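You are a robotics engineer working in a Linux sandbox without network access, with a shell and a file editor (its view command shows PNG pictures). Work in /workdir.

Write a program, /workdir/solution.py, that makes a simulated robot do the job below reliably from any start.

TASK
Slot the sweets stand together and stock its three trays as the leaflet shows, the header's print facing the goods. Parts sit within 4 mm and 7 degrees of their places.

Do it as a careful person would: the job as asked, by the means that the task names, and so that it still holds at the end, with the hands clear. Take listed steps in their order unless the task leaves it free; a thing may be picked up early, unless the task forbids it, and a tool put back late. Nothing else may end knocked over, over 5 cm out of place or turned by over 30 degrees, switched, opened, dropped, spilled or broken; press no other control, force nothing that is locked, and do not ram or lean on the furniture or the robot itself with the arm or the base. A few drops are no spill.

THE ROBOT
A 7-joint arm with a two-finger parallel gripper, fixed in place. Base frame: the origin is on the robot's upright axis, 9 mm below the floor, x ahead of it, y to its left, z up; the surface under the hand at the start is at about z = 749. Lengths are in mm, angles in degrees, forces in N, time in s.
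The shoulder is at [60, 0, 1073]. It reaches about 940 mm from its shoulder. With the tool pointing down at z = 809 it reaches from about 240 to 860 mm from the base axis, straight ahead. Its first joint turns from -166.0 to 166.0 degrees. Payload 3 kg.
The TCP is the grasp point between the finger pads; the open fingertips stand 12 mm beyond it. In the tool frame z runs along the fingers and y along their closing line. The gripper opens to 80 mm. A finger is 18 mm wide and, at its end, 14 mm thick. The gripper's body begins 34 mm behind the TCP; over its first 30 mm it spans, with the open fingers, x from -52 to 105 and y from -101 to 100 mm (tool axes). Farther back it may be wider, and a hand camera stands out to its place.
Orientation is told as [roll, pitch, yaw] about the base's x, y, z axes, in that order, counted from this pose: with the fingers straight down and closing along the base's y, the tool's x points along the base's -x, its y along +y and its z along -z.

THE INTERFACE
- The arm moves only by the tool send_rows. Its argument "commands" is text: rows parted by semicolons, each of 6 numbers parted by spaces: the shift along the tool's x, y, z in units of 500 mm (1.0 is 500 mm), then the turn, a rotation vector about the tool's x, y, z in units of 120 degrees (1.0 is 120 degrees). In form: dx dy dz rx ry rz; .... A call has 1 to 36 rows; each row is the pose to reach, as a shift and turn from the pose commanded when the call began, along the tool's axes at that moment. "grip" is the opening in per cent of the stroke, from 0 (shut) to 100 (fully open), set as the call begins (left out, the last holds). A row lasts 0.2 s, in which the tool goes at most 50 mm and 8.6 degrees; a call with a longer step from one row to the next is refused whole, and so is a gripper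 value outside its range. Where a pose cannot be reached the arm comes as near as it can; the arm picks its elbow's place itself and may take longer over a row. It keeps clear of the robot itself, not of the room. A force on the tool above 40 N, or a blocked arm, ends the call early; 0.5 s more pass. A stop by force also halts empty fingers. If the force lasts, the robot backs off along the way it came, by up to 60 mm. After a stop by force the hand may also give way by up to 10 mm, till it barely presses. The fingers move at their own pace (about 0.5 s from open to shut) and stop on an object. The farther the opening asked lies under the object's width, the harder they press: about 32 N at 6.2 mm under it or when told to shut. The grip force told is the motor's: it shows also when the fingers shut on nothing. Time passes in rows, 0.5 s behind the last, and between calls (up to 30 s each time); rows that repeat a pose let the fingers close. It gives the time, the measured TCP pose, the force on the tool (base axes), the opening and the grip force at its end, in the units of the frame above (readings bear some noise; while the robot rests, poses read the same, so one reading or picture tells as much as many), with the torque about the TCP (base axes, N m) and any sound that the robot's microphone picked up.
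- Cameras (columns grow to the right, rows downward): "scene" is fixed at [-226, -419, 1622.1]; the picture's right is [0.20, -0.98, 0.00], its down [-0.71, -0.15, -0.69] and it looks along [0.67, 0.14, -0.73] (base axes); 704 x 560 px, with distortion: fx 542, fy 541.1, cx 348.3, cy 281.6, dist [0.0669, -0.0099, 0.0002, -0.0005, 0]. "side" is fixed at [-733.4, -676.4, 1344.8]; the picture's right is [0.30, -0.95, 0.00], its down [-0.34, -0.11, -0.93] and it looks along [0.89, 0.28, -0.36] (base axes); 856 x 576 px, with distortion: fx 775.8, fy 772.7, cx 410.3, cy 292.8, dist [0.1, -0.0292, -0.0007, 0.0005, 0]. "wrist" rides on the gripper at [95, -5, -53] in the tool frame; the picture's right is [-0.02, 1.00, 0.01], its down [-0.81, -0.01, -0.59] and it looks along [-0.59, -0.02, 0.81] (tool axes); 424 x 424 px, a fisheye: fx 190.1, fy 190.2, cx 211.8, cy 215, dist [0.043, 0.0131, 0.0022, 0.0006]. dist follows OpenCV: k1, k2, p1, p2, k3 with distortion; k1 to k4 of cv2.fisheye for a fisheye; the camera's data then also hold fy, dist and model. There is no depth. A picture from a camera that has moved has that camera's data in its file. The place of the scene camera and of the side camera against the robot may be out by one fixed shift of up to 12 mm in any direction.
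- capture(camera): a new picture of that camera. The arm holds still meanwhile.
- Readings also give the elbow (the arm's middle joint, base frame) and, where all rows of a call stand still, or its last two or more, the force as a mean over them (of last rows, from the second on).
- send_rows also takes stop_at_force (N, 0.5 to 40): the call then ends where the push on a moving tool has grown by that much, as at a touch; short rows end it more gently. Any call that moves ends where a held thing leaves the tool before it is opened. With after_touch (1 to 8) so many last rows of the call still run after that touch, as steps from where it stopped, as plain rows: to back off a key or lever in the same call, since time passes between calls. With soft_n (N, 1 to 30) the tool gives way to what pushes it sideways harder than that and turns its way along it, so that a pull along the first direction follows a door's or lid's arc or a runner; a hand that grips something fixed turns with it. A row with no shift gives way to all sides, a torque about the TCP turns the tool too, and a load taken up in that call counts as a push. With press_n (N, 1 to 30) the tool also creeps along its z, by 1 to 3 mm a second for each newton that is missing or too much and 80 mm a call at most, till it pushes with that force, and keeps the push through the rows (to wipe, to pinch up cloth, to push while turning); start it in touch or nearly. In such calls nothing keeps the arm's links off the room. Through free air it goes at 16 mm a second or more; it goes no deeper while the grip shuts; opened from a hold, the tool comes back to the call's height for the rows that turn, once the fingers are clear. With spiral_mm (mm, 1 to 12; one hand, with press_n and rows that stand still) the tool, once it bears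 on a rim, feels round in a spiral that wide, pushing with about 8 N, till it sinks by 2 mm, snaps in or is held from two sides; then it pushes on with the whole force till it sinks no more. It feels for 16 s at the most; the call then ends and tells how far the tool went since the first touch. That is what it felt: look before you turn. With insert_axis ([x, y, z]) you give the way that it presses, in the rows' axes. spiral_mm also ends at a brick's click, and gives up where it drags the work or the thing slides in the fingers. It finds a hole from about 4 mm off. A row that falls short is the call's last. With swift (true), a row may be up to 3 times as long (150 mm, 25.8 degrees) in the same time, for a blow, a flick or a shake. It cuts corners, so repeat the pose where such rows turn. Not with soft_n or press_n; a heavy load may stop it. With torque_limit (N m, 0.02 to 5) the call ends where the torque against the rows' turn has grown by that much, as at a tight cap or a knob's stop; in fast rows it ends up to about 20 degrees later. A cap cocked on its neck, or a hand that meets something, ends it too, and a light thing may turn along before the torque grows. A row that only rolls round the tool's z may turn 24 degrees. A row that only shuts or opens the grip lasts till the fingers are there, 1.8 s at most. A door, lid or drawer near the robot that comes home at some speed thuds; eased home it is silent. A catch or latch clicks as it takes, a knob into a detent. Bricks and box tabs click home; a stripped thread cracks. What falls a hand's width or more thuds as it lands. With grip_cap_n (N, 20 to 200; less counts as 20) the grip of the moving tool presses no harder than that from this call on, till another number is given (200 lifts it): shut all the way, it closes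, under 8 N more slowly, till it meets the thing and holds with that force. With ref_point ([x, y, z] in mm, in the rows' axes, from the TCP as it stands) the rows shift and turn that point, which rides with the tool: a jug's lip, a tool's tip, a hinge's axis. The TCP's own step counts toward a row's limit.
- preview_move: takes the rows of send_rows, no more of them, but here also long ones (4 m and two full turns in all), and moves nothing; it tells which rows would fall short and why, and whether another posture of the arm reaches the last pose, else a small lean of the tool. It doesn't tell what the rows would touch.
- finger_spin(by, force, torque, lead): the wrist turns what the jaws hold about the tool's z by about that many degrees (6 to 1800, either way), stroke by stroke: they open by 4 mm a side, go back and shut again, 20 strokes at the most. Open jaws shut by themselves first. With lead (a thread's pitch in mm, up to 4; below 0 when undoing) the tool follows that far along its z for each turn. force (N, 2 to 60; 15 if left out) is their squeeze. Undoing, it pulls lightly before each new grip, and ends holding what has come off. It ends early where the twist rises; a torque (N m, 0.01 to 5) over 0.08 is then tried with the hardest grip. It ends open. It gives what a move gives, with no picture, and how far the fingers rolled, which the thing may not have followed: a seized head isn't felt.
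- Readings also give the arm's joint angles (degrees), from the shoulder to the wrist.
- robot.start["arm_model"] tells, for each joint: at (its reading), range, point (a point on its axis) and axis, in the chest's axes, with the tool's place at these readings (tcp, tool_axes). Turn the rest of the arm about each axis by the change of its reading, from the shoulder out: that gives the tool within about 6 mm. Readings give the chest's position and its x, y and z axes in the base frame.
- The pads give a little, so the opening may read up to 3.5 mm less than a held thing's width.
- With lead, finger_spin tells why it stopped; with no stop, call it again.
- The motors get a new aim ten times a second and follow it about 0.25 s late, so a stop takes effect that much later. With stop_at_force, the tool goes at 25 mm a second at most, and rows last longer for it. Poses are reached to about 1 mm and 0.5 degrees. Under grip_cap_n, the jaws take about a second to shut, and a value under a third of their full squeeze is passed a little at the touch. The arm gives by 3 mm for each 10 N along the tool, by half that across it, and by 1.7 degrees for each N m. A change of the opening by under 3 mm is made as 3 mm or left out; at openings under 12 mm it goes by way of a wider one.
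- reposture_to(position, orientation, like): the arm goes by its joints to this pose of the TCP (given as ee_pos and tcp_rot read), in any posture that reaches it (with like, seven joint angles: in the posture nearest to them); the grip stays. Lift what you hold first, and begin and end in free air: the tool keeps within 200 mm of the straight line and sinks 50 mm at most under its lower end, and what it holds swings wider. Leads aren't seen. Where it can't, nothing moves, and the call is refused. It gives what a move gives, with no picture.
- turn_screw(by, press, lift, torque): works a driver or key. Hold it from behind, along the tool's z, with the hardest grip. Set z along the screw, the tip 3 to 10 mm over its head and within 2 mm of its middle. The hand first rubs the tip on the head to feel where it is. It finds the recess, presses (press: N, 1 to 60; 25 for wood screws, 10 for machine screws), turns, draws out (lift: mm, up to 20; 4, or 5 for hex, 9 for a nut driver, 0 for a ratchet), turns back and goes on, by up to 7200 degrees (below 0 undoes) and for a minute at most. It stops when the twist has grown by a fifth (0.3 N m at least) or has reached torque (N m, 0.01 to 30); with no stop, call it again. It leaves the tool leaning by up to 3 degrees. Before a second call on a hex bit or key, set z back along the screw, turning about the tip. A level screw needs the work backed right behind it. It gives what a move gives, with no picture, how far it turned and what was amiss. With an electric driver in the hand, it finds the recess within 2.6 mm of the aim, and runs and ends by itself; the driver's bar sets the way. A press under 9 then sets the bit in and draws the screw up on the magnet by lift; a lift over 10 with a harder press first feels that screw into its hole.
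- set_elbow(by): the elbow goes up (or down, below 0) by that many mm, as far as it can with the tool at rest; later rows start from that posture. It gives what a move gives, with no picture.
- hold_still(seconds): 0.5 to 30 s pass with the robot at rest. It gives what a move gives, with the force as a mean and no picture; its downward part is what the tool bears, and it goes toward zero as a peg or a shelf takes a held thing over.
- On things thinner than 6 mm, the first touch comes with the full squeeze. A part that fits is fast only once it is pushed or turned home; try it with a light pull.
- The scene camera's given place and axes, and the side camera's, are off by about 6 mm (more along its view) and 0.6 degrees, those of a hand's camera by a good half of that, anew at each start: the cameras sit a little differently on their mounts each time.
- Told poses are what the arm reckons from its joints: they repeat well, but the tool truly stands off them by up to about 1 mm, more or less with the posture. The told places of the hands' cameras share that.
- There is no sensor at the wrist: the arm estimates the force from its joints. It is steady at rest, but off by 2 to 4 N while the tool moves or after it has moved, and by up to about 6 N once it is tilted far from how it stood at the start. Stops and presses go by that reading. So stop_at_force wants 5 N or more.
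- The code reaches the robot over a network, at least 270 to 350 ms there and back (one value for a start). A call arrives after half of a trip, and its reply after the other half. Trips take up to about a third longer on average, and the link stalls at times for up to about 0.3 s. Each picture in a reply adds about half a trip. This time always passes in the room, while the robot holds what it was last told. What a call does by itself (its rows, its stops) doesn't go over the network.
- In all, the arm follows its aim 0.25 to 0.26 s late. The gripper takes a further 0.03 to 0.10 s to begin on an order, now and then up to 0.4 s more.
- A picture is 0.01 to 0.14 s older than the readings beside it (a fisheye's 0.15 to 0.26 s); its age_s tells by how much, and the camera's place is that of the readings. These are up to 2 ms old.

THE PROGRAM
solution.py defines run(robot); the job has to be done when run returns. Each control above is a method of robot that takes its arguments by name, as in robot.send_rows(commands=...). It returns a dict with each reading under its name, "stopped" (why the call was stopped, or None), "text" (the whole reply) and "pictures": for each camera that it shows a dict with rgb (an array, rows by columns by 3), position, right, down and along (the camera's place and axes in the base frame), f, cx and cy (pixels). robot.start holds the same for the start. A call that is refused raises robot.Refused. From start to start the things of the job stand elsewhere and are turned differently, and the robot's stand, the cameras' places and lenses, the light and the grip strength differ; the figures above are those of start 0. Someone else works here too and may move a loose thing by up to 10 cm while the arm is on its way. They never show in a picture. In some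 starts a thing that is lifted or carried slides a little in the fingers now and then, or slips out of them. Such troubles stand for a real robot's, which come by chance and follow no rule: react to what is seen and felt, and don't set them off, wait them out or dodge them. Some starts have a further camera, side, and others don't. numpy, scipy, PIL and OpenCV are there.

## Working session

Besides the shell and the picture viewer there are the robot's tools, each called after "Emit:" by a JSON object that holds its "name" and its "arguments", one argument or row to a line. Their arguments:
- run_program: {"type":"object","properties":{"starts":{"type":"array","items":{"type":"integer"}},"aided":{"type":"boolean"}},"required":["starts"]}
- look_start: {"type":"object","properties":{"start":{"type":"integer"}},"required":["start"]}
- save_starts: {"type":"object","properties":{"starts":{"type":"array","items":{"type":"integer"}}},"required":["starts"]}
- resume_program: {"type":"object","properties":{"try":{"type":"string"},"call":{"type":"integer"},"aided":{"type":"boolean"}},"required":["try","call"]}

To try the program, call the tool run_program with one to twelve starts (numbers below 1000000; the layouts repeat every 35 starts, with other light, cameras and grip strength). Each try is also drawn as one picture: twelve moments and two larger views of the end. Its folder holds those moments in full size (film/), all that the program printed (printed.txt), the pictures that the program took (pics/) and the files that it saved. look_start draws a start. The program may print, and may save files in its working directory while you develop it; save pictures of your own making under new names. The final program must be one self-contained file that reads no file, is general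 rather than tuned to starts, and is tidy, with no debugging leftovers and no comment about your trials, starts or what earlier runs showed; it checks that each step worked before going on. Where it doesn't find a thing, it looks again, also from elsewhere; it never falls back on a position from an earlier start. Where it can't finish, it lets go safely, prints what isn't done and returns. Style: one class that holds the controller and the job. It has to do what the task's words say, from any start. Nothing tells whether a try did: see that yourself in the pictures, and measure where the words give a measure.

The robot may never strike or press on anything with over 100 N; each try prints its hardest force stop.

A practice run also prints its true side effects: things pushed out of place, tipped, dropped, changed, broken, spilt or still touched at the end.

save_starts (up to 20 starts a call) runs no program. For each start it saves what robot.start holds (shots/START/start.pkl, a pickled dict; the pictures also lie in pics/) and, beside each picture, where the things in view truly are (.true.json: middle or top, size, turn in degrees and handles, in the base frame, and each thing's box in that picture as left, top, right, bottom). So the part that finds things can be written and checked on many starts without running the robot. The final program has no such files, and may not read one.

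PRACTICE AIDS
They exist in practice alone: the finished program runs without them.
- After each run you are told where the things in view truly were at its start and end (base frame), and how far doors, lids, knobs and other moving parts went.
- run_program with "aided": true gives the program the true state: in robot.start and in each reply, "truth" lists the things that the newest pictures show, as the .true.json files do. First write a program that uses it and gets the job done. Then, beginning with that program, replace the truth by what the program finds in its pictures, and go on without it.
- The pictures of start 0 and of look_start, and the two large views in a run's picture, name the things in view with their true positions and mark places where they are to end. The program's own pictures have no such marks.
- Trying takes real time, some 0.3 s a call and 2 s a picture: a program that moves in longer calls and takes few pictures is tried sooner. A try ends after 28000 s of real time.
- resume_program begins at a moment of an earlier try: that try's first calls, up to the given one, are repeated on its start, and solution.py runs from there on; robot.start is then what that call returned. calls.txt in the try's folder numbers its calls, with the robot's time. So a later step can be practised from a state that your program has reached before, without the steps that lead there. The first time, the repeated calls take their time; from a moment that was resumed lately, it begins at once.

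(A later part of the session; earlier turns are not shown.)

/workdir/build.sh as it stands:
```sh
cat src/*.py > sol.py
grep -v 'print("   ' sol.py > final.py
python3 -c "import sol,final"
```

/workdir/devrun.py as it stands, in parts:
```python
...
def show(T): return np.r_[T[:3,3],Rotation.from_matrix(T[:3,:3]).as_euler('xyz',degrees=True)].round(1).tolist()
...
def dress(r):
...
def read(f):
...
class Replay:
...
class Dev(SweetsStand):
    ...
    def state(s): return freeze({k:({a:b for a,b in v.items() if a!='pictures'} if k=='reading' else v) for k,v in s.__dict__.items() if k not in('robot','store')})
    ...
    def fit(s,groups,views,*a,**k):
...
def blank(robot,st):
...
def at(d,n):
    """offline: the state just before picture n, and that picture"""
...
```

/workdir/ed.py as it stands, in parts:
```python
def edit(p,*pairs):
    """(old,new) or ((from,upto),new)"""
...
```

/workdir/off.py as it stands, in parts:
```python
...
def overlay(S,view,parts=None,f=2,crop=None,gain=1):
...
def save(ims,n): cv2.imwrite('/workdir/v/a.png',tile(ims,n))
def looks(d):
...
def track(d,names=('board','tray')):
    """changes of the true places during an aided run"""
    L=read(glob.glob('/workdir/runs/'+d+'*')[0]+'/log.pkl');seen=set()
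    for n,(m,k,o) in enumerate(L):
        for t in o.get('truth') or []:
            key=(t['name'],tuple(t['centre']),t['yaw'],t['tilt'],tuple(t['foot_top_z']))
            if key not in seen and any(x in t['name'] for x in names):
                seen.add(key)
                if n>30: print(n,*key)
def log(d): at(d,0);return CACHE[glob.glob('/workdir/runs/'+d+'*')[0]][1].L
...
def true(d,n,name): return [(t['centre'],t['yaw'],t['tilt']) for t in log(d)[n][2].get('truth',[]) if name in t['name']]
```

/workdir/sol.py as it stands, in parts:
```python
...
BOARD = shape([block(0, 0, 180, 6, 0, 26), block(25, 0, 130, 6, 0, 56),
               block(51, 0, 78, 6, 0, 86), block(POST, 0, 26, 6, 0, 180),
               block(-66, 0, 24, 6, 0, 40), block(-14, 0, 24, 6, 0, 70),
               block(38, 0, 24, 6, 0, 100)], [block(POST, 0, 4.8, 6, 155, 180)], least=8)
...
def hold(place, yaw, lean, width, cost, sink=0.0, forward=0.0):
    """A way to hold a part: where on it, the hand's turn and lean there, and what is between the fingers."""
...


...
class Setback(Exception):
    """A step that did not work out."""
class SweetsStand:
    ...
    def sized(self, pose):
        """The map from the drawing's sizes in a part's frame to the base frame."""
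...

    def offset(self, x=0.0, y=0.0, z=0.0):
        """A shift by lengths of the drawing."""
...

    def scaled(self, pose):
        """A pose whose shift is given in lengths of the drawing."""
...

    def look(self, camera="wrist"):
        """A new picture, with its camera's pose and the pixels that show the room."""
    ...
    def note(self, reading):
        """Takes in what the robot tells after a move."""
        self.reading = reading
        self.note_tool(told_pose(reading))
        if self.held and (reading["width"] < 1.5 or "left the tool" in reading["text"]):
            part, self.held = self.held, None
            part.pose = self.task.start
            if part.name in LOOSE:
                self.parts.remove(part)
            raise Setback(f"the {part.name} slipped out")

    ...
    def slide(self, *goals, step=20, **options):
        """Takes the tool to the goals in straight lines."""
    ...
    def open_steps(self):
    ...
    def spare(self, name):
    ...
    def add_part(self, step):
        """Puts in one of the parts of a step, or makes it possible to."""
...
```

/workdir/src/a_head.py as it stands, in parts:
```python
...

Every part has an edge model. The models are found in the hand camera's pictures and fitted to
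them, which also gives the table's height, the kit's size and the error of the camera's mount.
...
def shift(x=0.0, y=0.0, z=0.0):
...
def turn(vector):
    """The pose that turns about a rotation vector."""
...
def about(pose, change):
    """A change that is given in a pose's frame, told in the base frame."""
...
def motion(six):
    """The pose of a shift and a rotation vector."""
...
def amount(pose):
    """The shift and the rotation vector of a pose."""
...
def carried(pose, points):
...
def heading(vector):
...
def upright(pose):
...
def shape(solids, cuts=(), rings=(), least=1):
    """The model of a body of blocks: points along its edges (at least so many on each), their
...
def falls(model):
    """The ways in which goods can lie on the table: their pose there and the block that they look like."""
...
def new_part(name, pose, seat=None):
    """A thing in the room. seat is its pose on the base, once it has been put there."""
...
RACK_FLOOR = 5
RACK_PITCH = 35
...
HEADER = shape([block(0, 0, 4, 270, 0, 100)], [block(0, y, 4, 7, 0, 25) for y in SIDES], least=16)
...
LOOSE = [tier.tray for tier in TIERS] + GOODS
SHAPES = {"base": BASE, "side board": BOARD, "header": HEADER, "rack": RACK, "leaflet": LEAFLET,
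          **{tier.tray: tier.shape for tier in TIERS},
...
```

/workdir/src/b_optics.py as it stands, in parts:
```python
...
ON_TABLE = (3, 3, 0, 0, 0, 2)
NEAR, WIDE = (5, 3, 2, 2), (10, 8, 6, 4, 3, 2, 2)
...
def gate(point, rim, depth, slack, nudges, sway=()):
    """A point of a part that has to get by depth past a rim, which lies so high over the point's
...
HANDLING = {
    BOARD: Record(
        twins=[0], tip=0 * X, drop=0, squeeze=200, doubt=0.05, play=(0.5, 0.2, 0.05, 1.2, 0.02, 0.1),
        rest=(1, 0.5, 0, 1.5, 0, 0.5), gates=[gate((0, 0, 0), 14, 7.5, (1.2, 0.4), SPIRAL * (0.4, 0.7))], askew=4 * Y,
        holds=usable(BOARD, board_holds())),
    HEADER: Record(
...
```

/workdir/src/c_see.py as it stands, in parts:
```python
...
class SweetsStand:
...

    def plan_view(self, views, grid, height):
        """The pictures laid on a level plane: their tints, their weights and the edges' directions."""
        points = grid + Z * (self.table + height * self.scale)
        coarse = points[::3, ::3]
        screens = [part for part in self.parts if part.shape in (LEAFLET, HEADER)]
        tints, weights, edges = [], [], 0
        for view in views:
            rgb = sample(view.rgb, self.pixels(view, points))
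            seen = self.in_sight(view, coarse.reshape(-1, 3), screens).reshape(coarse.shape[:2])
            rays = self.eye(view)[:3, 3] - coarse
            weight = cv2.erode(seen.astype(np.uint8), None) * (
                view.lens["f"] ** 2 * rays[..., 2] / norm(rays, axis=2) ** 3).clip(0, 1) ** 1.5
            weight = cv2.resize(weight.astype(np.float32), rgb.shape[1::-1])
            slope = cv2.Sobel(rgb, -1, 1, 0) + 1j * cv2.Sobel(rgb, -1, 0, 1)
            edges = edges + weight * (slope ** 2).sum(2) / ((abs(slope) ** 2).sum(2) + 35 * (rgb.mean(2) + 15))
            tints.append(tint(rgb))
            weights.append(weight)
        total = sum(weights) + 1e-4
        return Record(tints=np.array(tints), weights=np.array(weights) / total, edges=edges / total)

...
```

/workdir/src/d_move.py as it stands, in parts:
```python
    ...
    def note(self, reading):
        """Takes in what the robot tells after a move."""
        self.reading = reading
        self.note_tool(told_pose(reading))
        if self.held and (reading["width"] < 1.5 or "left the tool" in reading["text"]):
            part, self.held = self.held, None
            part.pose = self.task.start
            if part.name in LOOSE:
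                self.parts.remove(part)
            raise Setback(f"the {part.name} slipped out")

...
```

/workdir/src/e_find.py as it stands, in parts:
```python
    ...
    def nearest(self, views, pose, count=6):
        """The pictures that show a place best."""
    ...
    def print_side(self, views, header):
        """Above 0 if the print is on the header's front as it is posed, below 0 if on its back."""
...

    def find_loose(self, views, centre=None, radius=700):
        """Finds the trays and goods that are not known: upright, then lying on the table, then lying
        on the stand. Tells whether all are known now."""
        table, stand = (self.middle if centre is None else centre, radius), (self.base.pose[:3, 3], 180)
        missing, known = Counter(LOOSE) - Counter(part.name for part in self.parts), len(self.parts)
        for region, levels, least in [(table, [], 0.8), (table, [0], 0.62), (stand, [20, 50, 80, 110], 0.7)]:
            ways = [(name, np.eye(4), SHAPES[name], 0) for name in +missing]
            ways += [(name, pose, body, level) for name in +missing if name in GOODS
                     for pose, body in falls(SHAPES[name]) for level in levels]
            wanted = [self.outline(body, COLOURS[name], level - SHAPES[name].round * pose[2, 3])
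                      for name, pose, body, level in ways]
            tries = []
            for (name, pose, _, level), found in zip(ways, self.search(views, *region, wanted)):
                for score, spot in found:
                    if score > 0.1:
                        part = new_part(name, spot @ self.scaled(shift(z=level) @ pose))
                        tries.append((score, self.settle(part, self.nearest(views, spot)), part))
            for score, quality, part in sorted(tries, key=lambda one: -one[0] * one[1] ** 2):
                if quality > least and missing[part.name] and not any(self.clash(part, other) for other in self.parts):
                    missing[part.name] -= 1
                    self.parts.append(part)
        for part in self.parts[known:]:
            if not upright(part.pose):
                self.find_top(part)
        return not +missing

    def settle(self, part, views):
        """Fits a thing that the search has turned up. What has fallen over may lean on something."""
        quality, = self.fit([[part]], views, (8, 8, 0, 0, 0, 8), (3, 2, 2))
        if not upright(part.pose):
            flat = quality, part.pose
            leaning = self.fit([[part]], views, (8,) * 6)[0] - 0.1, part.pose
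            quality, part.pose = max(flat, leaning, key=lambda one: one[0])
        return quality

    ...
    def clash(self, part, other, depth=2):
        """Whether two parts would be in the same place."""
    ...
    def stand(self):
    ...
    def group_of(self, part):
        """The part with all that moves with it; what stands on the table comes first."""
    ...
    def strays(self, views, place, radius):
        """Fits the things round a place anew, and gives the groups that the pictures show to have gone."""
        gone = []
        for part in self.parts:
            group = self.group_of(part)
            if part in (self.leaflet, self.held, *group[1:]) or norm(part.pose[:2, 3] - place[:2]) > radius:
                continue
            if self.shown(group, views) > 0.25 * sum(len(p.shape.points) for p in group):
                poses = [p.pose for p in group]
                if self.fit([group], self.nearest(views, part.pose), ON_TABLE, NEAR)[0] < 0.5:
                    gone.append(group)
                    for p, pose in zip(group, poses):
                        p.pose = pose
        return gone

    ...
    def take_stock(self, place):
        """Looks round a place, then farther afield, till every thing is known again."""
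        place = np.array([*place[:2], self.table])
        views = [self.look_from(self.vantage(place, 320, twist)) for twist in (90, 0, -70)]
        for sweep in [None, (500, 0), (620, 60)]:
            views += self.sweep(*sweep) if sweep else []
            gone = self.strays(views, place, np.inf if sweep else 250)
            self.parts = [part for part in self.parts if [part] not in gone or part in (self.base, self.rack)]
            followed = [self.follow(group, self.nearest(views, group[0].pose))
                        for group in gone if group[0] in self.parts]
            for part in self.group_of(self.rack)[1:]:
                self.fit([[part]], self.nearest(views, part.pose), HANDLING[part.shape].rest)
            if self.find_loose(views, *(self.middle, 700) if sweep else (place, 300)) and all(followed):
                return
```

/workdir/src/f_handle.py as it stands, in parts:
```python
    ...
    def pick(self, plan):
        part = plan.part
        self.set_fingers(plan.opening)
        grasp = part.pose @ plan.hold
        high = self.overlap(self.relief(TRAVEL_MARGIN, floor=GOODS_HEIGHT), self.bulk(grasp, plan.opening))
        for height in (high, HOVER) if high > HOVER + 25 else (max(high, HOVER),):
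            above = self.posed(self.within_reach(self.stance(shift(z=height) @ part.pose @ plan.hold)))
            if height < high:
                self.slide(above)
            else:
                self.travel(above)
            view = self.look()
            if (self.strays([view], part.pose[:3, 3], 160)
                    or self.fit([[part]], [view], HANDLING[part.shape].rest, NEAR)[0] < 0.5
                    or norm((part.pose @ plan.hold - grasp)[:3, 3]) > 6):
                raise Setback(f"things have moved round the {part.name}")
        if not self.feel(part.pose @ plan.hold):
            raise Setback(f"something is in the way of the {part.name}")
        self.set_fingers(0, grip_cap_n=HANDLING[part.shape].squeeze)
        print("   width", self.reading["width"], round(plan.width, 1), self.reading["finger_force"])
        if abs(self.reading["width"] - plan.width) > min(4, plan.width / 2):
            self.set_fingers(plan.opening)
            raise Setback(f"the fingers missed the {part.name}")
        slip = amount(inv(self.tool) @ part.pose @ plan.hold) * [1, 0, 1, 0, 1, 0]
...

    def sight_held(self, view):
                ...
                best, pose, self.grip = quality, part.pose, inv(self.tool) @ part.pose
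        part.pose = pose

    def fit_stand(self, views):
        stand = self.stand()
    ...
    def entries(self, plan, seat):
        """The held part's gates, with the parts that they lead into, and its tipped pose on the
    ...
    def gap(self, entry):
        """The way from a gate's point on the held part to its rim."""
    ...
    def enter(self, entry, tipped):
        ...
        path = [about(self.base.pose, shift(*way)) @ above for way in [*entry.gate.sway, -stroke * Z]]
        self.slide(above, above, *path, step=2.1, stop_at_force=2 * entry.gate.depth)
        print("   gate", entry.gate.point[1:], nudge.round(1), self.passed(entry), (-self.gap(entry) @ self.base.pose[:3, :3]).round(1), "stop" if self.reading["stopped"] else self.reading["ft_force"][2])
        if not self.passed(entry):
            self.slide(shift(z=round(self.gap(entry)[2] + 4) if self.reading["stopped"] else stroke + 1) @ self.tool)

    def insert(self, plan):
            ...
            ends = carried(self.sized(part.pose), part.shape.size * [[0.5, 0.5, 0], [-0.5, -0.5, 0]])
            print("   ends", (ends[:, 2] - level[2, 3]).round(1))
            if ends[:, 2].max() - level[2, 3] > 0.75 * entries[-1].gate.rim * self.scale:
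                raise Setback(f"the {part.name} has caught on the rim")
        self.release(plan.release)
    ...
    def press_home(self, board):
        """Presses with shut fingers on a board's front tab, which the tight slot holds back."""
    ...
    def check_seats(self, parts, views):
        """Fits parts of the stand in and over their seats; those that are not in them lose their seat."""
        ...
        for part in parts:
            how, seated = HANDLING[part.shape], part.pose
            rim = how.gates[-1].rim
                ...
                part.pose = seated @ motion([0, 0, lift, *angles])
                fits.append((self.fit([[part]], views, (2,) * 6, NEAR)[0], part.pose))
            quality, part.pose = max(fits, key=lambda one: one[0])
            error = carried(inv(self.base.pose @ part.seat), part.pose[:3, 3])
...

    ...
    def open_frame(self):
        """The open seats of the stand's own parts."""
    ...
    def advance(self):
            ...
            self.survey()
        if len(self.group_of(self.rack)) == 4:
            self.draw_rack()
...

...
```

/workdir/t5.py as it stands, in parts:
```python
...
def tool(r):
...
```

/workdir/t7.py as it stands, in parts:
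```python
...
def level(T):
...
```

```bash
cd /workdir && cat > t13.py <<'E'
from off import *
import sys,contextlib,io,collections
for d in sorted(glob.glob('runs/0[12]*_start*')):
    d=d[5:]
    if not os.path.exists('runs/'+d+'/states.pkl') or d[:3] not in sys.argv[1:] or d=='029_start175': continue
    st=read('runs/'+d+'/states.pkl');r=Replay('runs/'+d)
    for k,n,b in st:
        if k!='look' or n>230: continue
        S=blank(r,b)
        if not S.held or S.held.shape not in (BOARD,): continue
        r.n=n-1;r.S=S;v=S.look();p=S.held
        frame = shift(*S.tool[:3, 3]) @ turn((heading(S.tool[:3, 1]) - 90) * Z);q=[]
        g=p.pose=S.tool@inv(S.task.hold)
        firm=S.fit([[p]], [v], (0.3, 0.25, 0.05, 0.1, 0.2, 0.1), (3, 2, 2), frame)[0];t0=show(p.pose)[3:5]
        p.pose=g;f2=S.fit([[p]], [v], (0.5, 0.25, 0.5, 0.3, 0.2, 0.1), (3, 2, 2), frame)[0];a2=amount(inv(frame)@p.pose@inv(g)@frame).round(1)
        for angle in (0, 2.5, -2.5, 5, -5, 8, -8):
            p.pose = about(frame, turn(angle * Y)) @ g
            q.append((S.fit([[p]], [v], (0, 0.25, 4, 0.1, 4, 0.1), WIDE, frame)[0].round(2),show(p.pose)[4],amount(inv(frame)@p.pose@inv(g)@frame)[2].round(1)))
        c=carried(S.sized(g),[0,0,90]);t=min([t for t in r.L[n][2]['truth'] if 'board' in t['name']],key=lambda t:norm(t['centre']-c))
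        if max(q)[0]>firm+.04 or t['tilt']>1: print(d,n,round(S.task.hold[2,3]),'firm %.2f'%firm,t0,'loose %.2f'%f2,a2,'alt',*max(q),'true',t['tilt'],((t['centre']-c)@g[:3,:3]).round(1))
E
python3 t13.py 019 022 026 029
```

```text
019_start10 69 82 firm 0.70 [-0.1, -0.4] loose 0.73 [ 0.6  0.5 -0.4 -0.3 -0.2 -0.1] alt 0.75 3.7 -1.7 true 0 [ 0.4 -0.5 -0.1]
019_start10 72 82 firm 0.82 [-0.1, -2.9] loose 0.83 [ 0.5  0.5 -0.3 -0.2 -0.2 -0.1] alt 0.81 -3.4 0.2 true 3 [ 0.4 -0.2  0.4]
019_start10 76 82 firm 0.38 [-0.3, 0.1] loose 0.53 [-0.2  0.4  0.5 -0.7  0.2  0.1] alt 0.68 2.7 1.1 true 4 [ 1.  -0.7  1.8]
019_start11 57 83 firm 0.82 [-0.1, -0.2] loose 0.84 [ 0.1 -0.1  0.5  0.   0.  -0. ] alt 0.87 -0.5 0.7 true 0 [ 0.6 -0.4  0.4]
019_start11 79 91 firm 0.79 [-0.0, 0.2] loose 0.81 [-0.3 -0.1  0.4  0.1 -0.1 -0. ] alt 0.86 0.3 0.4 true 0 [-0.4  0.1 -0.1]
019_start13 37 162 firm 0.84 [-0.1, -0.1] loose 0.85 [ 0.4  0.4  0.8  0.   0.1 -0. ] alt 0.88 -0.2 1.8 true 0 [-0.1  0.6  1. ]
019_start13 40 162 firm 0.85 [-0.1, -0.1] loose 0.87 [0.5 0.4 0.6 0.  0.  0. ] alt 0.9 -0.3 1.8 true 0 [-0.4  0.6  1.6]
019_start13 72 162 firm 0.86 [-0.0, -0.2] loose 0.93 [-0.4  0.3  0.7  0.2  0.2  0. ] alt 0.92 -0.1 0.8 true 0 [-1.5  0.3  0.9]
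019_start13 75 162 firm 0.87 [-0.1, -0.0] loose 0.91 [-0.4  0.3  0.5  0.2  0.3  0. ] alt 0.91 0.1 0.3 true 1 [-1.6  1.   1.8]
019_start8 37 84 firm 0.64 [0.0, 0.0] loose 0.74 [-0.1  0.3  1.1  0.1  0.2 -0. ] alt 0.72 0.5 1.1 true 0 [-0.2 -0.1  1.3]
019_start8 40 84 firm 0.74 [-0.0, -0.6] loose 0.83 [-0.1  0.3  0.9 -0.1  0.  -0.1] alt 0.85 -0.2 1.0 true 0 [0.2 0.2 1.3]
022_start17 53 79 firm 0.47 [-0.2, 0.3] loose 0.52 [-0.5  0.1  0.9 -0.   0.2  0. ] alt 0.71 2.2 1.0 true 4 [0.9 0.1 1.4]
022_start18 51 78 firm 0.81 [0.2, 0.4] loose 0.88 [-0.5  0.2  0.8 -0.4  0.1 -0. ] alt 0.87 0.9 0.2 true 0 [-0.3  0.2 -0.2]
022_start19 36 79 firm 0.68 [0.1, 0.0] loose 0.80 [-0.   0.3  0.8  0.  -0.1 -0. ] alt 0.82 -0.1 0.9 true 0 [0.8 0.  0.2]
022_start19 39 79 firm 0.67 [0.1, 0.1] loose 0.82 [-0.1  0.3  0.8  0.  -0.  -0. ] alt 0.82 0.1 0.8 true 0 [ 0.6 -0.5  0.2]
022_start20 47 81 firm 0.60 [0.1, 0.3] loose 0.66 [-0.6 -0.1  0.6  0.3  0.   0.1] alt 0.68 -0.6 2.0 true 0 [ 0.8 -0.1  0.4]
022_start20 50 81 firm 0.60 [0.1, 0.1] loose 0.62 [ 0.6  0.1  0.4  0.1 -0.2  0. ] alt 0.71 -2.4 1.2 true 0 [ 1.  -0.3  0.1]
022_start21 81 81 firm 0.65 [0.1, 0.1] loose 0.75 [ 0.6  0.5  0.8  0.   0.  -0.1] alt 0.71 -0.3 1.5 true 0 [ 0.6 -0.4  0.2]
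022_start21 84 81 firm 0.62 [-0.1, -0.2] loose 0.73 [ 0.4  0.6  0.9 -0.   0.2 -0.1] alt 0.74 -0.5 1.5 true 0 [ 0.7 -0.7  0.6]
022_start23 35 80 firm 0.22 [0.2, 0.3] loose 0.33 [-0.  0.  1. -0. -0.  0.] alt 0.85 0.0 1.0 true 0 [-0.7 -0.3  1.6]
022_start23 38 80 firm 0.24 [0.2, 0.7] loose 0.37 [-0.  -0.1  1.  -0.1  0.1  0. ] alt 0.8 0.6 0.9 true 1 [-1.1  0.3  1.4]
026_start26 102 83 firm 0.68 [-0.0, 0.1] loose 0.69 [ 0.2  0.5  0.2 -0.5  0.1 -0.2] alt 0.72 -0.9 1.0 true 0 [ 1.3 -0.8  0.1]
026_start27 76 78 firm 0.74 [0.2, -0.1] loose 0.79 [-0.3  0.5  0.6  0.2 -0.  -0. ] alt 0.79 -0.1 0.4 true 0 [-0.3  0.3  0.1]
026_start29 64 83 firm 0.68 [-0.1, 0.2] loose 0.69 [ 0.1  0.3 -0.2 -0.1  0.   0. ] alt 0.77 0.3 1.4 true 0 [-0.  -0.   0.2]
026_start29 89 87 firm 0.74 [0.2, 0.3] loose 0.80 [-0.4  0.4  0.8 -0.1 -0.  -0. ] alt 0.8 -2.9 0.5 true 0 [ 0.1 -0.7  0.3]
026_start29 92 87 firm 0.76 [-0.3, 0.1] loose 0.83 [-0.4  0.4  0.7 -0.1 -0.   0. ] alt 0.8 -0.9 0.5 true 0 [ 0.  -0.2  0.4]
026_start31 100 84 firm 0.66 [0.0, 0.5] loose 0.73 [ 0.2  0.3  0.9 -0.1  0.1 -0. ] alt 0.76 -0.8 1.6 true 0 [ 1.3 -0.1  0.8]
026_start31 103 84 firm 0.71 [0.0, 0.6] loose 0.76 [ 0.2  0.3  0.9 -0.1  0.1 -0. ] alt 0.8 -0.9 1.5 true 0 [ 0.9 -0.2  0.5]
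026_start31 129 94 firm 0.76 [0.3, 0.0] loose 0.79 [ 0.1  0.2  0.3  0.  -0.2 -0. ] alt 0.81 -0.3 0.4 true 0 [ 0.6 -0.8  0.4]
026_start31 135 94 firm 0.74 [0.3, 0.2] loose 0.75 [ 0.4  0.2  0.2 -0.  -0.  -0. ] alt 0.79 -0.3 0.4 true 0 [0.7 0.2 0.7]
026_start31 142 94 firm 0.51 [-0.1, 0.3] loose 0.55 [-0.5  0.1  0.2 -0.2  0.1  0.2] alt 0.73 3.4 0.5 true 4 [ 0.2 -0.5  2.7]
026_start31 146 94 firm 0.66 [-0.2, 39.2] loose 0.66 [-0.4  0.1  0.5 -0.   0.1  0. ] alt 0.88 43.1 0.1 true 43 [-0.4  0.4  1.9]
026_start31 149 94 firm 0.63 [0.1, 38.6] loose 0.63 [ 0.2 -0.1  0.2  0.1  0.   0.1] alt 0.83 42.7 0.2 true 42 [0.1 0.1 2.1]
026_start31 152 94 firm 0.62 [0.1, 39.4] loose 0.62 [-0.3  0.1  0.4 -0.   0.   0. ] alt 0.84 43.3 0.1 true 43 [-0.3  0.1  2.4]
026_start31 155 94 firm 0.64 [0.0, -4.0] loose 0.64 [-0.5  0.2  0.  -0.2  0.1  0.1] alt 0.79 -1.1 0.4 true 1 [ 0.7 -0.5  1.7]
026_start31 158 94 firm 0.67 [0.1, -3.6] loose 0.66 [-0.6  0.1 -0.  -0.1  0.1  0.1] alt 0.81 -0.5 0.4 true 0 [0.7 0.2 2.4]
026_start32 51 168 firm 0.73 [-0.3, 0.1] loose 0.78 [-0.2 -0.1  0.2 -0.2  0.3  0. ] alt 0.85 0.1 0.2 true 0 [ 0.3 -0.2 -0.4]
026_start32 82 168 firm 0.86 [0.3, 0.2] loose 0.90 [-0.4 -0.1  0.6 -0.1  0.3  0.1] alt 0.9 0.1 0.6 true 1 [ 0.1 -0.5  1.3]
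026_start33 51 166 firm 0.83 [0.2, -0.2] loose 0.90 [ 0.8  0.3  1.4 -0.1 -0.2 -0.1] alt 0.9 -0.4 1.8 true 0 [-0.   1.   0.7]
026_start33 54 166 firm 0.75 [0.2, -0.3] loose 0.81 [ 0.9  0.3  1.4 -0.1 -0.  -0. ] alt 0.82 -0.5 1.9 true 0 [0.4 0.6 1.3]
026_start34 90 78 firm 0.57 [0.1, -0.3] loose 0.56 [ 0.4 -0.2 -0.   0.2 -0.  -0. ] alt 0.67 -2.7 -0.5 true 0 [ 1.7 -0.2 -1.6]
026_start34 93 78 firm 0.64 [-0.5, 2.7] loose 0.71 [-0.3 -0.2  0.6 -0.1  0.1 -0. ] alt 0.81 0.3 1.4 true 3 [ 1.8 -0.7 -2.1]
026_start34 96 78 firm 0.48 [-0.1, 3.2] loose 0.60 [ 0.5 -0.1 -1.3  0.2 -0.2 -0. ] alt 0.83 -1.7 -1.3 true 1 [ 2.  -0.  -2.7]
026_start34 99 78 firm 0.45 [-0.1, 4.6] loose 0.63 [ 0.6 -0.2 -1.6 -0.1 -0.3 -0. ] alt 0.78 -0.2 -1.2 true 0 [ 1.2  0.1 -3.7]
026_start34 102 78 firm 0.46 [-0.1, 4.8] loose 0.48 [-0.1 -0.2 -1.4  0.1 -0.2 -0. ] alt 0.81 -1.5 -1.3 true 1 [ 0.8  0.2 -3.5]
026_start34 105 78 firm 0.44 [0.1, 7.8] loose 0.41 [ 0.5 -0.1 -0.2  0.2 -0.  -0.1] alt 0.81 -1.2 -0.7 true 1 [ 1.3 -0.4 -4.4]
026_start34 108 78 firm 0.44 [-0.1, 7.7] loose 0.47 [ 0.8 -0.1 -0.4 -0.1 -0.2 -0. ] alt 0.8 -1.6 -0.8 true 0 [ 1.2  0.3 -3.8]
026_start34 111 78 firm 0.44 [-0.1, 7.7] loose 0.42 [ 0.6 -0.1 -0.1  0.1 -0.  -0. ] alt 0.78 -1.0 -1.2 true 0 [ 1.8 -0.2 -4.3]
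026_start34 114 78 firm 0.42 [0.3, 9.5] loose 0.39 [ 0.7 -0.1 -0.   0.2 -0.  -0. ] alt 0.76 -0.1 -1.1 true 1 [ 1.4 -0.3 -4.7]
029_start178 81 83 firm 0.73 [0.0, -0.0] loose 0.76 [-0.5  0.5  0.3 -0.2 -0.2  0. ] alt 0.82 1.2 -0.8 true 0 [-1.6  1.2  1.1]
029_start179 90 88 firm 0.67 [-0.0, -0.1] loose 0.67 [ 0.1  0.1 -0.2 -0.1  0.  -0. ] alt 0.72 -2.1 0.4 true 0 [-0.5 -0.7  1.3]
029_start179 93 88 firm 0.72 [0.0, -0.0] loose 0.75 [ 0.   0.1 -0.2  0.   0.1 -0. ] alt 0.8 -2.1 0.4 true 0 [-0.8  0.   1.7]
029_start183 149 84 firm 0.53 [0.4, 0.0] loose 0.61 [-0.1  0.1  1.   0.4  0.1 -0.1] alt 0.78 3.9 1.2 true 4 [0.5 0.6 2.2]
029_start183 153 84 firm 0.59 [0.1, 20.2] loose 0.66 [-0.4  0.1  1.   0.   0.1 -0.1] alt 0.81 23.9 1.3 true 24 [-0.3  0.3  2.4]
029_start183 156 84 firm 0.53 [0.1, 20.0] loose 0.58 [-0.7  0.1  0.5  0.1  0.1 -0.1] alt 0.77 24.3 1.1 true 24 [ 0.6 -0.6  1.9]
029_start183 159 84 firm 0.63 [0.1, 20.0] loose 0.60 [-0.9  0.1  0.2  0.1  0.1 -0. ] alt 0.8 25.0 1.1 true 24 [ 0.7 -0.9  2.4]
029_start183 164 84 firm 0.57 [0.0, -3.5] loose 0.63 [-0.2  0.   0.8  0.2  0.1 -0.1] alt 0.79 0.2 1.2 true 0 [0.6 0.6 2.9]
029_start183 167 84 firm 0.52 [0.2, -3.6] loose 0.59 [-0.2  0.   0.9  0.2  0.1 -0. ] alt 0.82 0.1 1.3 true 0 [0.  0.  2.8]
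029_start183 193 88 firm 0.72 [0.1, -0.2] loose 0.76 [ 0.7  0.   0.4  0.   0.1 -0. ] alt 0.86 0.0 1.1 true 0 [0.6 0.4 0.8]
029_start183 196 88 firm 0.69 [-0.3, 0.3] loose 0.84 [ 0.5  0.   0.8  0.1 -0.1 -0. ] alt 0.83 0.6 1.1 true 0 [ 0.9 -0.2  0.9]
```

```bash
cd /workdir
python3 - <<'E'
from ed import edit
edit('src/c_see.py',('    def plan_view(','''    def refit(self, group, views, spread):
        """Fits a group anew. Long edges fit anywhere along their length, so shifts that way are tried too."""
        poses, size = [part.pose for part in group], group[0].shape.size[:2]
        best = None
        for slip in (0, 5, -5, 10, -10, 15, -15) if size.max() > 100 else (0,):
            for part, pose in zip(group, poses):
                part.pose = shift(*slip * poses[0][:3, size.argmax()]) @ pose
            quality = self.fit([group], views, spread, NEAR)[0] - 0.05 * bool(slip)
            if best is None or quality > best[0]:
                best = quality, [part.pose for part in group]
            if best[0] > 0.92:
                break
        for part, pose in zip(group, best[1]):
            part.pose = pose
        return best[0]

    def plan_view('''))
edit('src/e_find.py',
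 ('self.fit([group], self.nearest(views, part.pose), ON_TABLE, NEAR)[0] < 0.5','self.refit(group, self.nearest(views, part.pose), ON_TABLE) < 0.5'),
 ('''            for part in self.group_of(self.rack)[1:]:
                self.fit([[part]], self.nearest(views, part.pose), HANDLING[part.shape].rest)
''','''            for part in self.group_of(self.rack):
                self.refit([part], self.nearest(views, part.pose), ON_TABLE if part is self.rack else HANDLING[part.shape].rest)
'''))
edit('src/f_handle.py',
 ('self.fit([[part]], [view], HANDLING[part.shape].rest, NEAR)[0] < 0.5','self.refit([part], [view], HANDLING[part.shape].rest) < 0.5'),
 ('fits.append((self.fit([[part]], views, (2,) * 6, NEAR)[0], part.pose))','fits.append((self.refit([part], views, (2,) * 6), part.pose))'),
 ('(0.3, 0.25, 0.05, 0.1, 0.2, 0.1), (3, 2, 2), frame)','(0.3, 0.25, 0.5 if part.shape is BOARD else 0.05, 0.1, 0.2, 0.1), (3, 2, 2), frame)'),
 ('        self.slide(above, above, *path,','        arrived = self.slide(above, above, *path,'),
 ('shift(z=round(self.gap(entry)[2] + 4) if self.reading["stopped"] else stroke + 1)','shift(z=stroke + 1 if arrived else round(self.gap(entry)[2] + 4))'),
 ('''            print("   ends", (ends[:, 2] - level[2, 3]).round(1))
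            if ends[:, 2].max() - level[2, 3] > 0.75 * entries[-1].gate.rim * self.scale:
''','''            low, high = np.sort(ends[:, 2] - level[2, 3]) / (entries[-1].gate.rim * self.scale)
            print("   ends", (ends[:, 2] - level[2, 3]).round(1))
            if low > 0.5 if part.shape is BOARD else high > 0.75:
'''),
 ('''                part.pose = pose
        return best is not None''','''                part.pose = pose
            self.take_stock(self.rack.pose[:3, 3])
        return best is not None'''))
edit('src/b_optics.py',('twins=[0], tip=0 * X, drop=0, squeeze=200, doubt=0.05','twins=[0], tip=0 * X, drop=0, squeeze=200, doubt=0.12'))
E
sh build.sh
python3 - <<'E'
from off import *
d='029_start175'
print(looks(d)[:32])
for n in (69,83,123):
    S,v=at(d,n)
    g=S.group_of(S.rack)
    print(n,[S.refit(g,[v],ON_TABLE).round(2)],[(p.name,S.refit([p],[v],HANDLING[p.shape].rest).round(2),carried(S.sized(p.pose),[0,0,90]).round()) for p in g[1:]],true(d,n,'board'))
V=[at(d,n)[1] for n in (72,75,79)];S,_=at(d,79);g=S.group_of(S.rack)
print([S.refit(g,V,ON_TABLE).round(2)],[(p.name,S.refit([p],V,HANDLING[p.shape].rest if p is not S.rack else ON_TABLE).round(2),carried(S.sized(p.pose),[0,0,90]).round()) for p in g])
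V=[at(d,n)[1] for n in (106,109)];S,_=at(d,109);S.fit([[S.base]], V, ON_TABLE, (3, 2, 2));p=S.stand()[1];S.check_seats([p],V);print(carried(S.sized(p.pose),[0,0,90]).round(),show(p.pose),true(d,109,'board'))
E
```

```text
[4, 7, 10, 13, 16, 19, 23, 26, 30, 33, 36, 39, 42, 46, 55, 61, 69, 73, 76, 79, 83, 89, 92, 96, 106, 109, 113, 116, 119, 123, 129, 132]
69 [np.float64(0.78)] [('header', np.float64(0.92), array([ 877., -229.,  840.])), ('side board', np.float64(0.88), array([ 890., -197.,  840.])), ('side board', np.float64(0.93), array([ 895., -164.,  840.]))] [([895.0, -164.0, 840.0], -99.0, 0), ([890.0, -197.0, 840.0], -99.0, 0)]
83 [np.float64(0.77)] [('header', np.float64(0.93), array([ 876., -229.,  840.])), ('side board', np.float64(0.85), array([ 890., -197.,  840.])), ('side board', np.float64(0.88), array([ 895., -164.,  840.]))] [([895.0, -164.0, 840.0], -99.0, 0), ([890.0, -197.0, 840.0], -99.0, 0)]
123 [np.float64(0.56)] [('header', np.float64(0.96), array([ 874., -229.,  840.])), ('side board', np.float64(0.8), array([ 891., -198.,  840.]))] [([507.0, -344.0, 846.0], -136.0, 5), ([890.0, -197.0, 840.0], -99.0, 0)]
[np.float64(0.8)] [('rack', np.float64(0.8), array([ 890., -198.,  835.])), ('header', np.float64(0.93), array([ 874., -229.,  840.])), ('side board', np.float64(0.92), array([ 889., -197.,  840.])), ('side board', np.float64(0.9), array([ 894., -164.,  840.]))]
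   sits side board [0.41 0.35 0.83 0.52] [15.5 -0.2  6.5] [ 1.9 -5. ]
[ 507. -345.  845.] [514.5, -347.9, 759.8, 1.9, -5.0, -45.8] [([507.0, -344.0, 846.0], -136.0, 5), ([890.0, -197.0, 840.0], -99.0, 0)]
```

```bash
cd /workdir && python3 - <<'E'
from off import *
ims=[]
for d in ('018_start11','018_start12'):
    L=read('runs/'+d+'/log.pkl')
    for n,(m,k,o) in enumerate(L):
        if 'left the tool' in o.get('text',''):
            C=[j for j in range(n,len(L)) if L[j][0]=='capture'][:3];print(d,n,C,o['text'][-300:])
            for j in C:
                im=dress(L[j][2])['pictures']['wrist']['rgb'][...,::-1].copy();cv2.putText(im,'%s %d'%(d,j),(0,15),0,.6,(0,255,255),2);ims.append(im)
            ims+=[np.zeros((424,424,3),np.uint8)]*(3-len(C))
save(ims,3)
E
```

```text
018_start11 52 [55, 57, 59]  -10.9, 53.9, -42.5]
elbow: [171.1, 292.0, 1168.0]
joints allow a turn about the tool's z of: [170.0, -180.0]
chest position: [0.0, -0.0, 1073.0]
chest axes: [[1.0, 0.0, 0.0], [0.0, 1.0, 0.0], [0.0, 0.0, 1.0]]
stopped in row 3: the held thing left the tool; the commanded pose is now the measured one
018_start11 186 [189, 191, 193] 3, 8.7, 50.8, -45.3]
elbow: [191.1, 276.8, 1186.1]
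joints allow a turn about the tool's z of: [170.0, -180.0]
chest position: [0.0, -0.0, 1073.0]
chest axes: [[1.0, 0.0, 0.0], [0.0, 1.0, 0.0], [0.0, 0.0, 1.0]]
stopped in row 6: the held thing left the tool; the commanded pose is now the measured one
018_start12 158 [161, 163, 165] , -51.2, 76.3, -33.1]
elbow: [306.9, 191.1, 1168.1]
joints allow a turn about the tool's z of: [160.0, -180.0]
chest position: [0.1, 0.0, 1072.9]
chest axes: [[1.0, 0.0, 0.0], [0.0, 1.0, 0.0], [0.0, 0.0, 1.0]]
stopped in row 3: the held thing left the tool; the commanded pose is now the measured one
```

View /workdir/v/a.png

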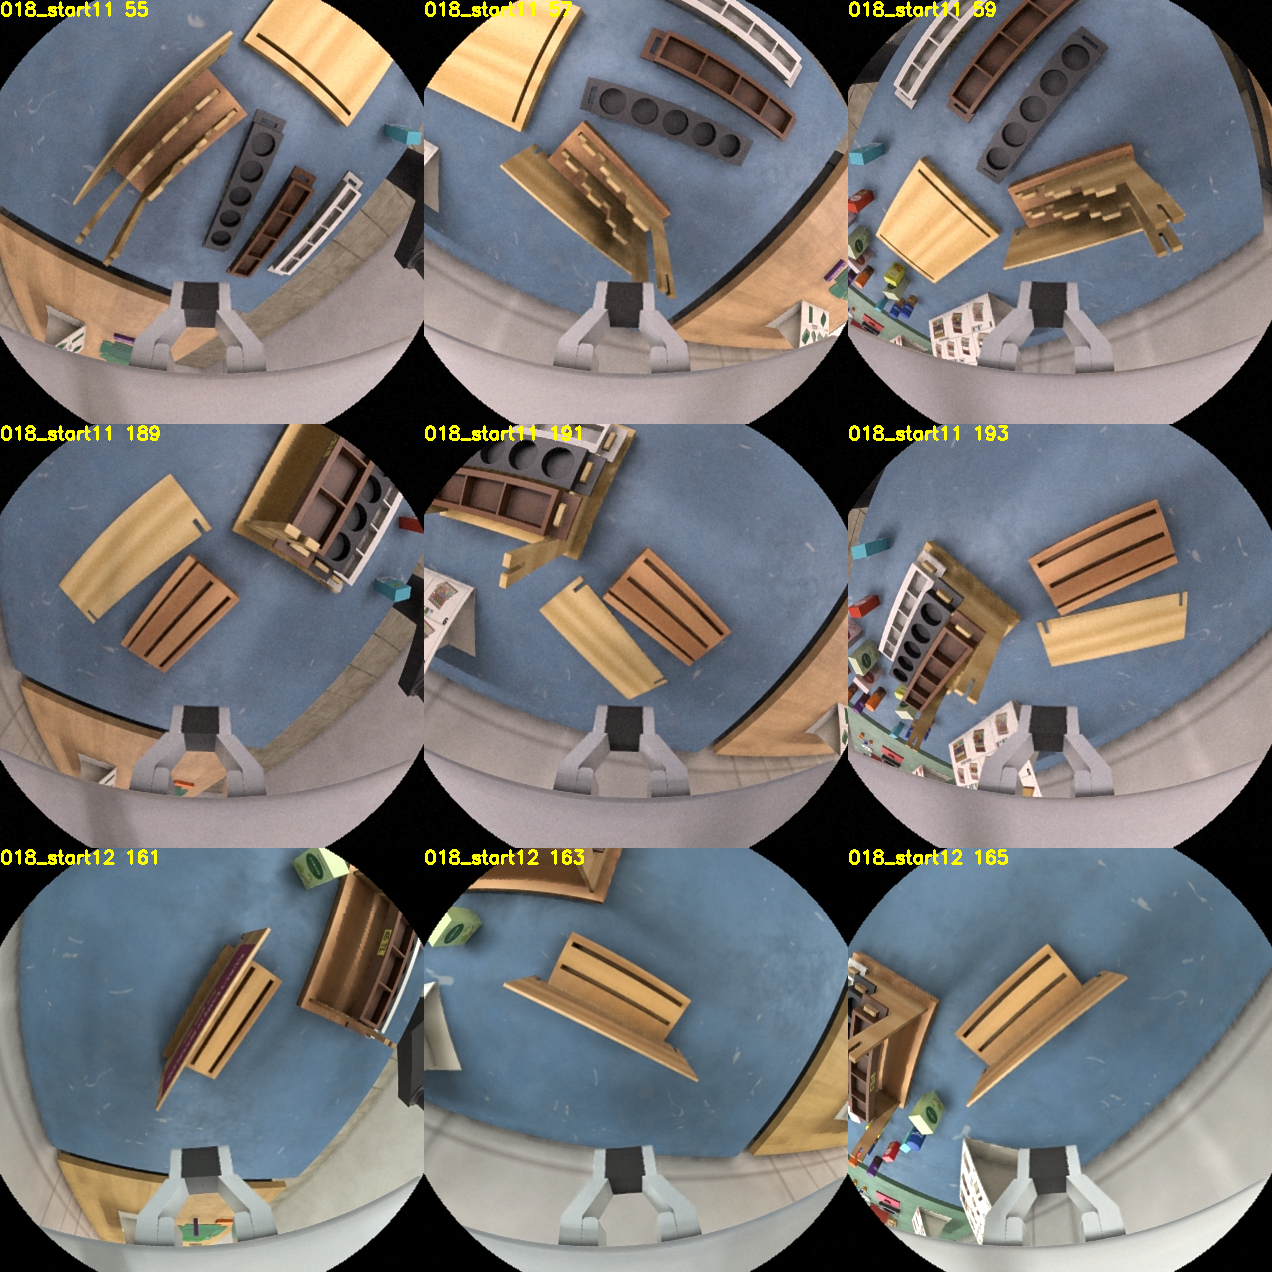

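```bash
cd /workdir && python3 - <<'E'
from ed import edit
edit('src/e_find.py',
('    def settle(self','''    def fit_askew(self, part, views):
        """Fits a part as if it had not gone all the way into its place. Gives the best quality and pose."""
        how, home, fits = HANDLING[part.shape], part.pose, []
        rim = how.gates[-1].rim
        for lift, angles in [(rim / 2, how.askew), (rim / 2, -how.askew), (rim, 0 * X)]:
            part.pose = home @ motion([0, 0, lift, *angles])
            fits.append((self.refit([part], views, (2,) * 6), part.pose))
        part.pose = home
        return max(fits, key=lambda one: one[0])

    def find_slotted(self, views):
        """Looks in all slots for the boards and the header that are not known. Tells whether all are now."""
        for name in self.missing(SLOTTED).elements():
            poses = [self.rack.pose @ self.offset(x * RACK_PITCH, 0, RACK_FLOOR) @ turn((a + 90 * (name != "header")) * Z)
                     for x in (1, 0, -1) for a in (0, 180)]
            tries = []
            for pose in poses + [self.base.pose @ seat for other, seat in self.open_frame() if other == name]:
                part = new_part(name, pose)
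                tries += [self.fit_askew(part, views), (self.refit([part], views, HANDLING[part.shape].rest) + 0.1, part.pose)]
            for quality, pose in sorted(tries, key=lambda one: -one[0]):
                part = new_part(name, pose)
                if quality > 0.7 and not any(self.clash(part, other, 1.5 + 2 * (other.name not in SLOTTED)) for other in self.parts):
                    if part.shape is HEADER and self.print_side(views, part) < 0:
                        part.pose = pose @ turn(180 * Z)
                    self.parts.append(part)
                    break
        return not self.missing(SLOTTED)

    def settle(self'''),
('    def find_loose(self','''    def missing(self, names):
        return Counter(names) - Counter(part.name for part in self.parts)

    def find_loose(self'''),
('missing, known = Counter(LOOSE) - Counter(part.name for part in self.parts), len(self.parts)','missing, known = self.missing(LOOSE), len(self.parts)'),
('''            if self.find_loose(views, *(self.middle, 700) if sweep else (place, 300)) and all(followed):
''','''            if all([*followed, self.find_slotted(views), self.find_loose(views, *(self.middle, 700) if sweep else (place, 300))]):
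'''))
edit('src/a_head.py',('SHAPES = {"base"','SLOTTED = ["side board", "side board", "header"]\nSHAPES = {"base"'))
edit('src/d_move.py',('''            part.pose = self.task.start
            if part.name in LOOSE:
                self.parts.remove(part)
''','''            self.parts.remove(part)
'''))
edit('src/f_handle.py',(('            how, seated = HANDLING[part.shape], part.pose','            quality, part.pose = max(fits'),
'''            fits = [(self.fit([[part]], views, HANDLING[part.shape].play, NEAR)[0] + 0.1, part.pose)]
            if part.shape in bearers:
                continue
            fits.append(self.fit_askew(part, views))
'''),
('''        if len(self.group_of(self.rack)) == 4:''','''        for name in self.missing(SLOTTED):
            raise Setback(f"cannot find the {name}")
        if len(self.group_of(self.rack)) == 4:'''))
E
sh build.sh
python3 - <<'E'
from off import *
for d,N,name in [('018_start11',(55,57,59),'side board'),('018_start11',(189,191,193),'header'),('018_start12',(161,163,165),'header'),('022_start24',(69,72,75),'side board'),('029_start175',(113,116,119),'side board')]:
    V=[at(d,n)[1] for n in N];S,_=at(d,N[-1]);p=S.task.part
    if p in S.parts: S.parts.remove(p)
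    S.held=None
    t=time.time();ok=S.find_slotted(V);q=S.parts[-1]
    print(d,[v.n for v in V],p.name,ok,q.name,carried(S.sized(q.pose),[0,0,90]).round(),show(q.pose),show(S.task.start),true(d,N[-1],'board'),round(time.time()-t))
E
```

```text
018_start11 [55, 57, 59] side board True side board [226. 802. 825.] [225.5, 801.7, 736.6, 0.1, 0.0, 121.6] [225.1, 801.2, 736.6, 0.1, -0.0, 120.1] [([226.0, 802.0, 825.0], 32.0, 0), ([255.0, 819.0, 825.0], 32.0, 0)] 17
018_start11 [189, 191, 193] header False cherry pack [558. 102. 820.] [558.2, 102.5, 731.6, 0.0, 0.0, 79.3] [286.0, 837.5, 736.6, 0.0, 0.0, -148.9] [([492.0, 451.0, 824.0], -42.0, 0), ([313.0, 612.0, 824.0], -42.0, 0)] 16
018_start12 [161, 163, 165] header False lemon pack [585. 165. 831.] [585.4, 165.5, 746.4, 0.0, 0.0, 115.9] [504.8, 613.4, 751.1, 0.0, 0.0, -157.6] [([488.0, 233.0, 835.0], -53.0, 0), ([349.0, 417.0, 835.0], -53.0, 0)] 15
022_start24 [71, 73, 75] side board True side board [485. 657. 836.] [485.2, 656.9, 748.0, 0.2, 0.0, 130.0] [484.5, 658.2, 748.0, -0.0, 0.0, 129.9] [([552.0, 248.0, 836.0], -60.0, 0), ([486.0, 657.0, 837.0], 40.0, 0)] 16
029_start175 [113, 116, 119] side board False pistachio pack [ 573. -602.  835.] [573.4, -601.6, 749.4, 0.0, 0.0, 164.3] [884.7, -163.1, 754.2, -0.4, 0.0, -9.2] [([507.0, -344.0, 846.0], -136.0, 5), ([890.0, -197.0, 840.0], -99.0, 0)] 16
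```

```bash
cd /workdir && cat > t14.py <<'E'
"""coverage: can dropped goods be got hold of?"""
from off import *
import sys,contextlib,io,collections
class Got(Exception):pass
class T(Dev):
    def pick(s,p): raise Got(p)
    def mark(s,n):pass
cases=[]
if os.path.exists('cases.pkl'): cases=pickle.load(open('cases.pkl','rb'))
else:
  rng=np.random.default_rng(0)
  for d in sorted(glob.glob('runs/02[26]_start*')):
    M=[x for x in read(d+'/states.pkl') if x[0]=='mark'][8:-1]
    for k in rng.choice(len(M),5):
        S=blank(None,M[k][2]);step=S.open_steps()[0];name,seat=step[0]
        if name not in GOODS or not S.spare(name): continue
        p=S.spare(name)[0];a,b=p.pose[:2,3],(S.base.pose@seat)[:2,3]
        for _ in range(200):
            c=a+(b-a)*rng.uniform(0,1)+rng.normal(0,35,2);F=falls(p.shape)
            p.pose=shift(*c,S.table)@turn(rng.uniform(0,360)*Z)@S.scaled(F[rng.integers(len(F))][0])
            if not any(S.clash(p,o,-1) for o in S.parts if o is not p): break
        cases.append((d,int(k),S.parts.index(p),S.state()))
  pickle.dump(cases,open('cases.pkl','wb'))
C=collections.Counter()
for i,(d,k,j,b) in enumerate(cases):
    if sys.argv[1:] and str(i) not in sys.argv[1:]: continue
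    S=blank(None,b);S.__class__=T;p=S.parts[j];step=[s for s in S.open_steps()[0] if s[0]==p.name][:1]
    S.parts=[q for q in S.parts if q is p or q.name!=p.name or q.seat is not None];t=time.time()
    try:
        with contextlib.redirect_stdout(io.StringIO()): S.add_part(step)
        o='none'
    except Got as g:
        P=g.args[0];o='other' if P.part is not p else 'direct' if P.seat is not None else 'standup' if upright(P.goal) else 'relay'
    except Setback: o='FAIL'
    C[o]+=1
    if o in('FAIL','other'): print(i,d[5:],p.name,o,carried(inv(S.base.pose)@S.sized(p.pose),p.shape.size*Z/2).round(),round(heading((inv(S.base.pose)@p.pose)[:3,2])),'r',round(norm(p.pose[:2,3])),'%.0fs'%(time.time()-t),flush=True)
print(C)
E
timeout 570 python3 t14.py
```

```text
1 022_start16 hazelnut tube other [ -90. -190.   16.] 58 r 459 128s
3 022_start16 cherry pack other [  -5. -210.   18.] 90 r 564 11s
5 022_start17 peanut tube FAIL [138. -21.  16.] -103 r 758 103s
10 022_start18 mint pack other [113. 142.  10.] 136 r 392 16s
13 022_start18 mint pack other [139. 178.  18.] -139 r 411 16s
```

```bash
cd /workdir && python3 - <<'E'
from off import *
ims=[]
for d,N,name in [('018_start12',(161,163,165),'header'),('029_start175',(113,116,119),'side board')]:
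    V=[at(d,n)[1] for n in N];S,_=at(d,N[-1]);p=S.task.part
    print(p in S.parts,p.seat, S.missing(SLOTTED),S.held)
    if p in S.parts: S.parts.remove(p)
    S.held=None
    print(S.refit([S.rack],V,ON_TABLE),S.refit([S.base],V,ON_TABLE))
    part=new_part(name,S.task.start if name=='header' else S.base.pose@S.task.seat)
    q,P=S.fit_askew(part,V);print(q,show(P),S.refit([part],V,HANDLING[part.shape].rest),show(part.pose));part.pose=P
    print([(o.name,k) for o in S.parts for k in (1,2,3,4) if S.clash(part,o,k)])
    S.parts.append(part);ims+=[overlay(S,v,f=1) for v in V]
save(ims,3)
E
```

```text
True None Counter() None
0.8938535859614871 0.8378919156101747
0.6266949530550274 [503.2, 616.8, 755.0, 1.8, 1.5, -156.8] 0.6451725353091377 [502.1, 618.1, 751.1, 0.0, -0.5, -157.2]
[('rack', 1), ('rack', 2), ('rack', 3), ('rack', 4)]
True None Counter() None
0.894751525057847 0.8603860570902662
0.6229066706767081 [514.0, -348.4, 760.6, 1.4, -5.5, -45.8] 0.32366318971240304 [510.5, -345.0, 753.3, -0.2, 0.0, -44.8]
[('base', 1)]
```

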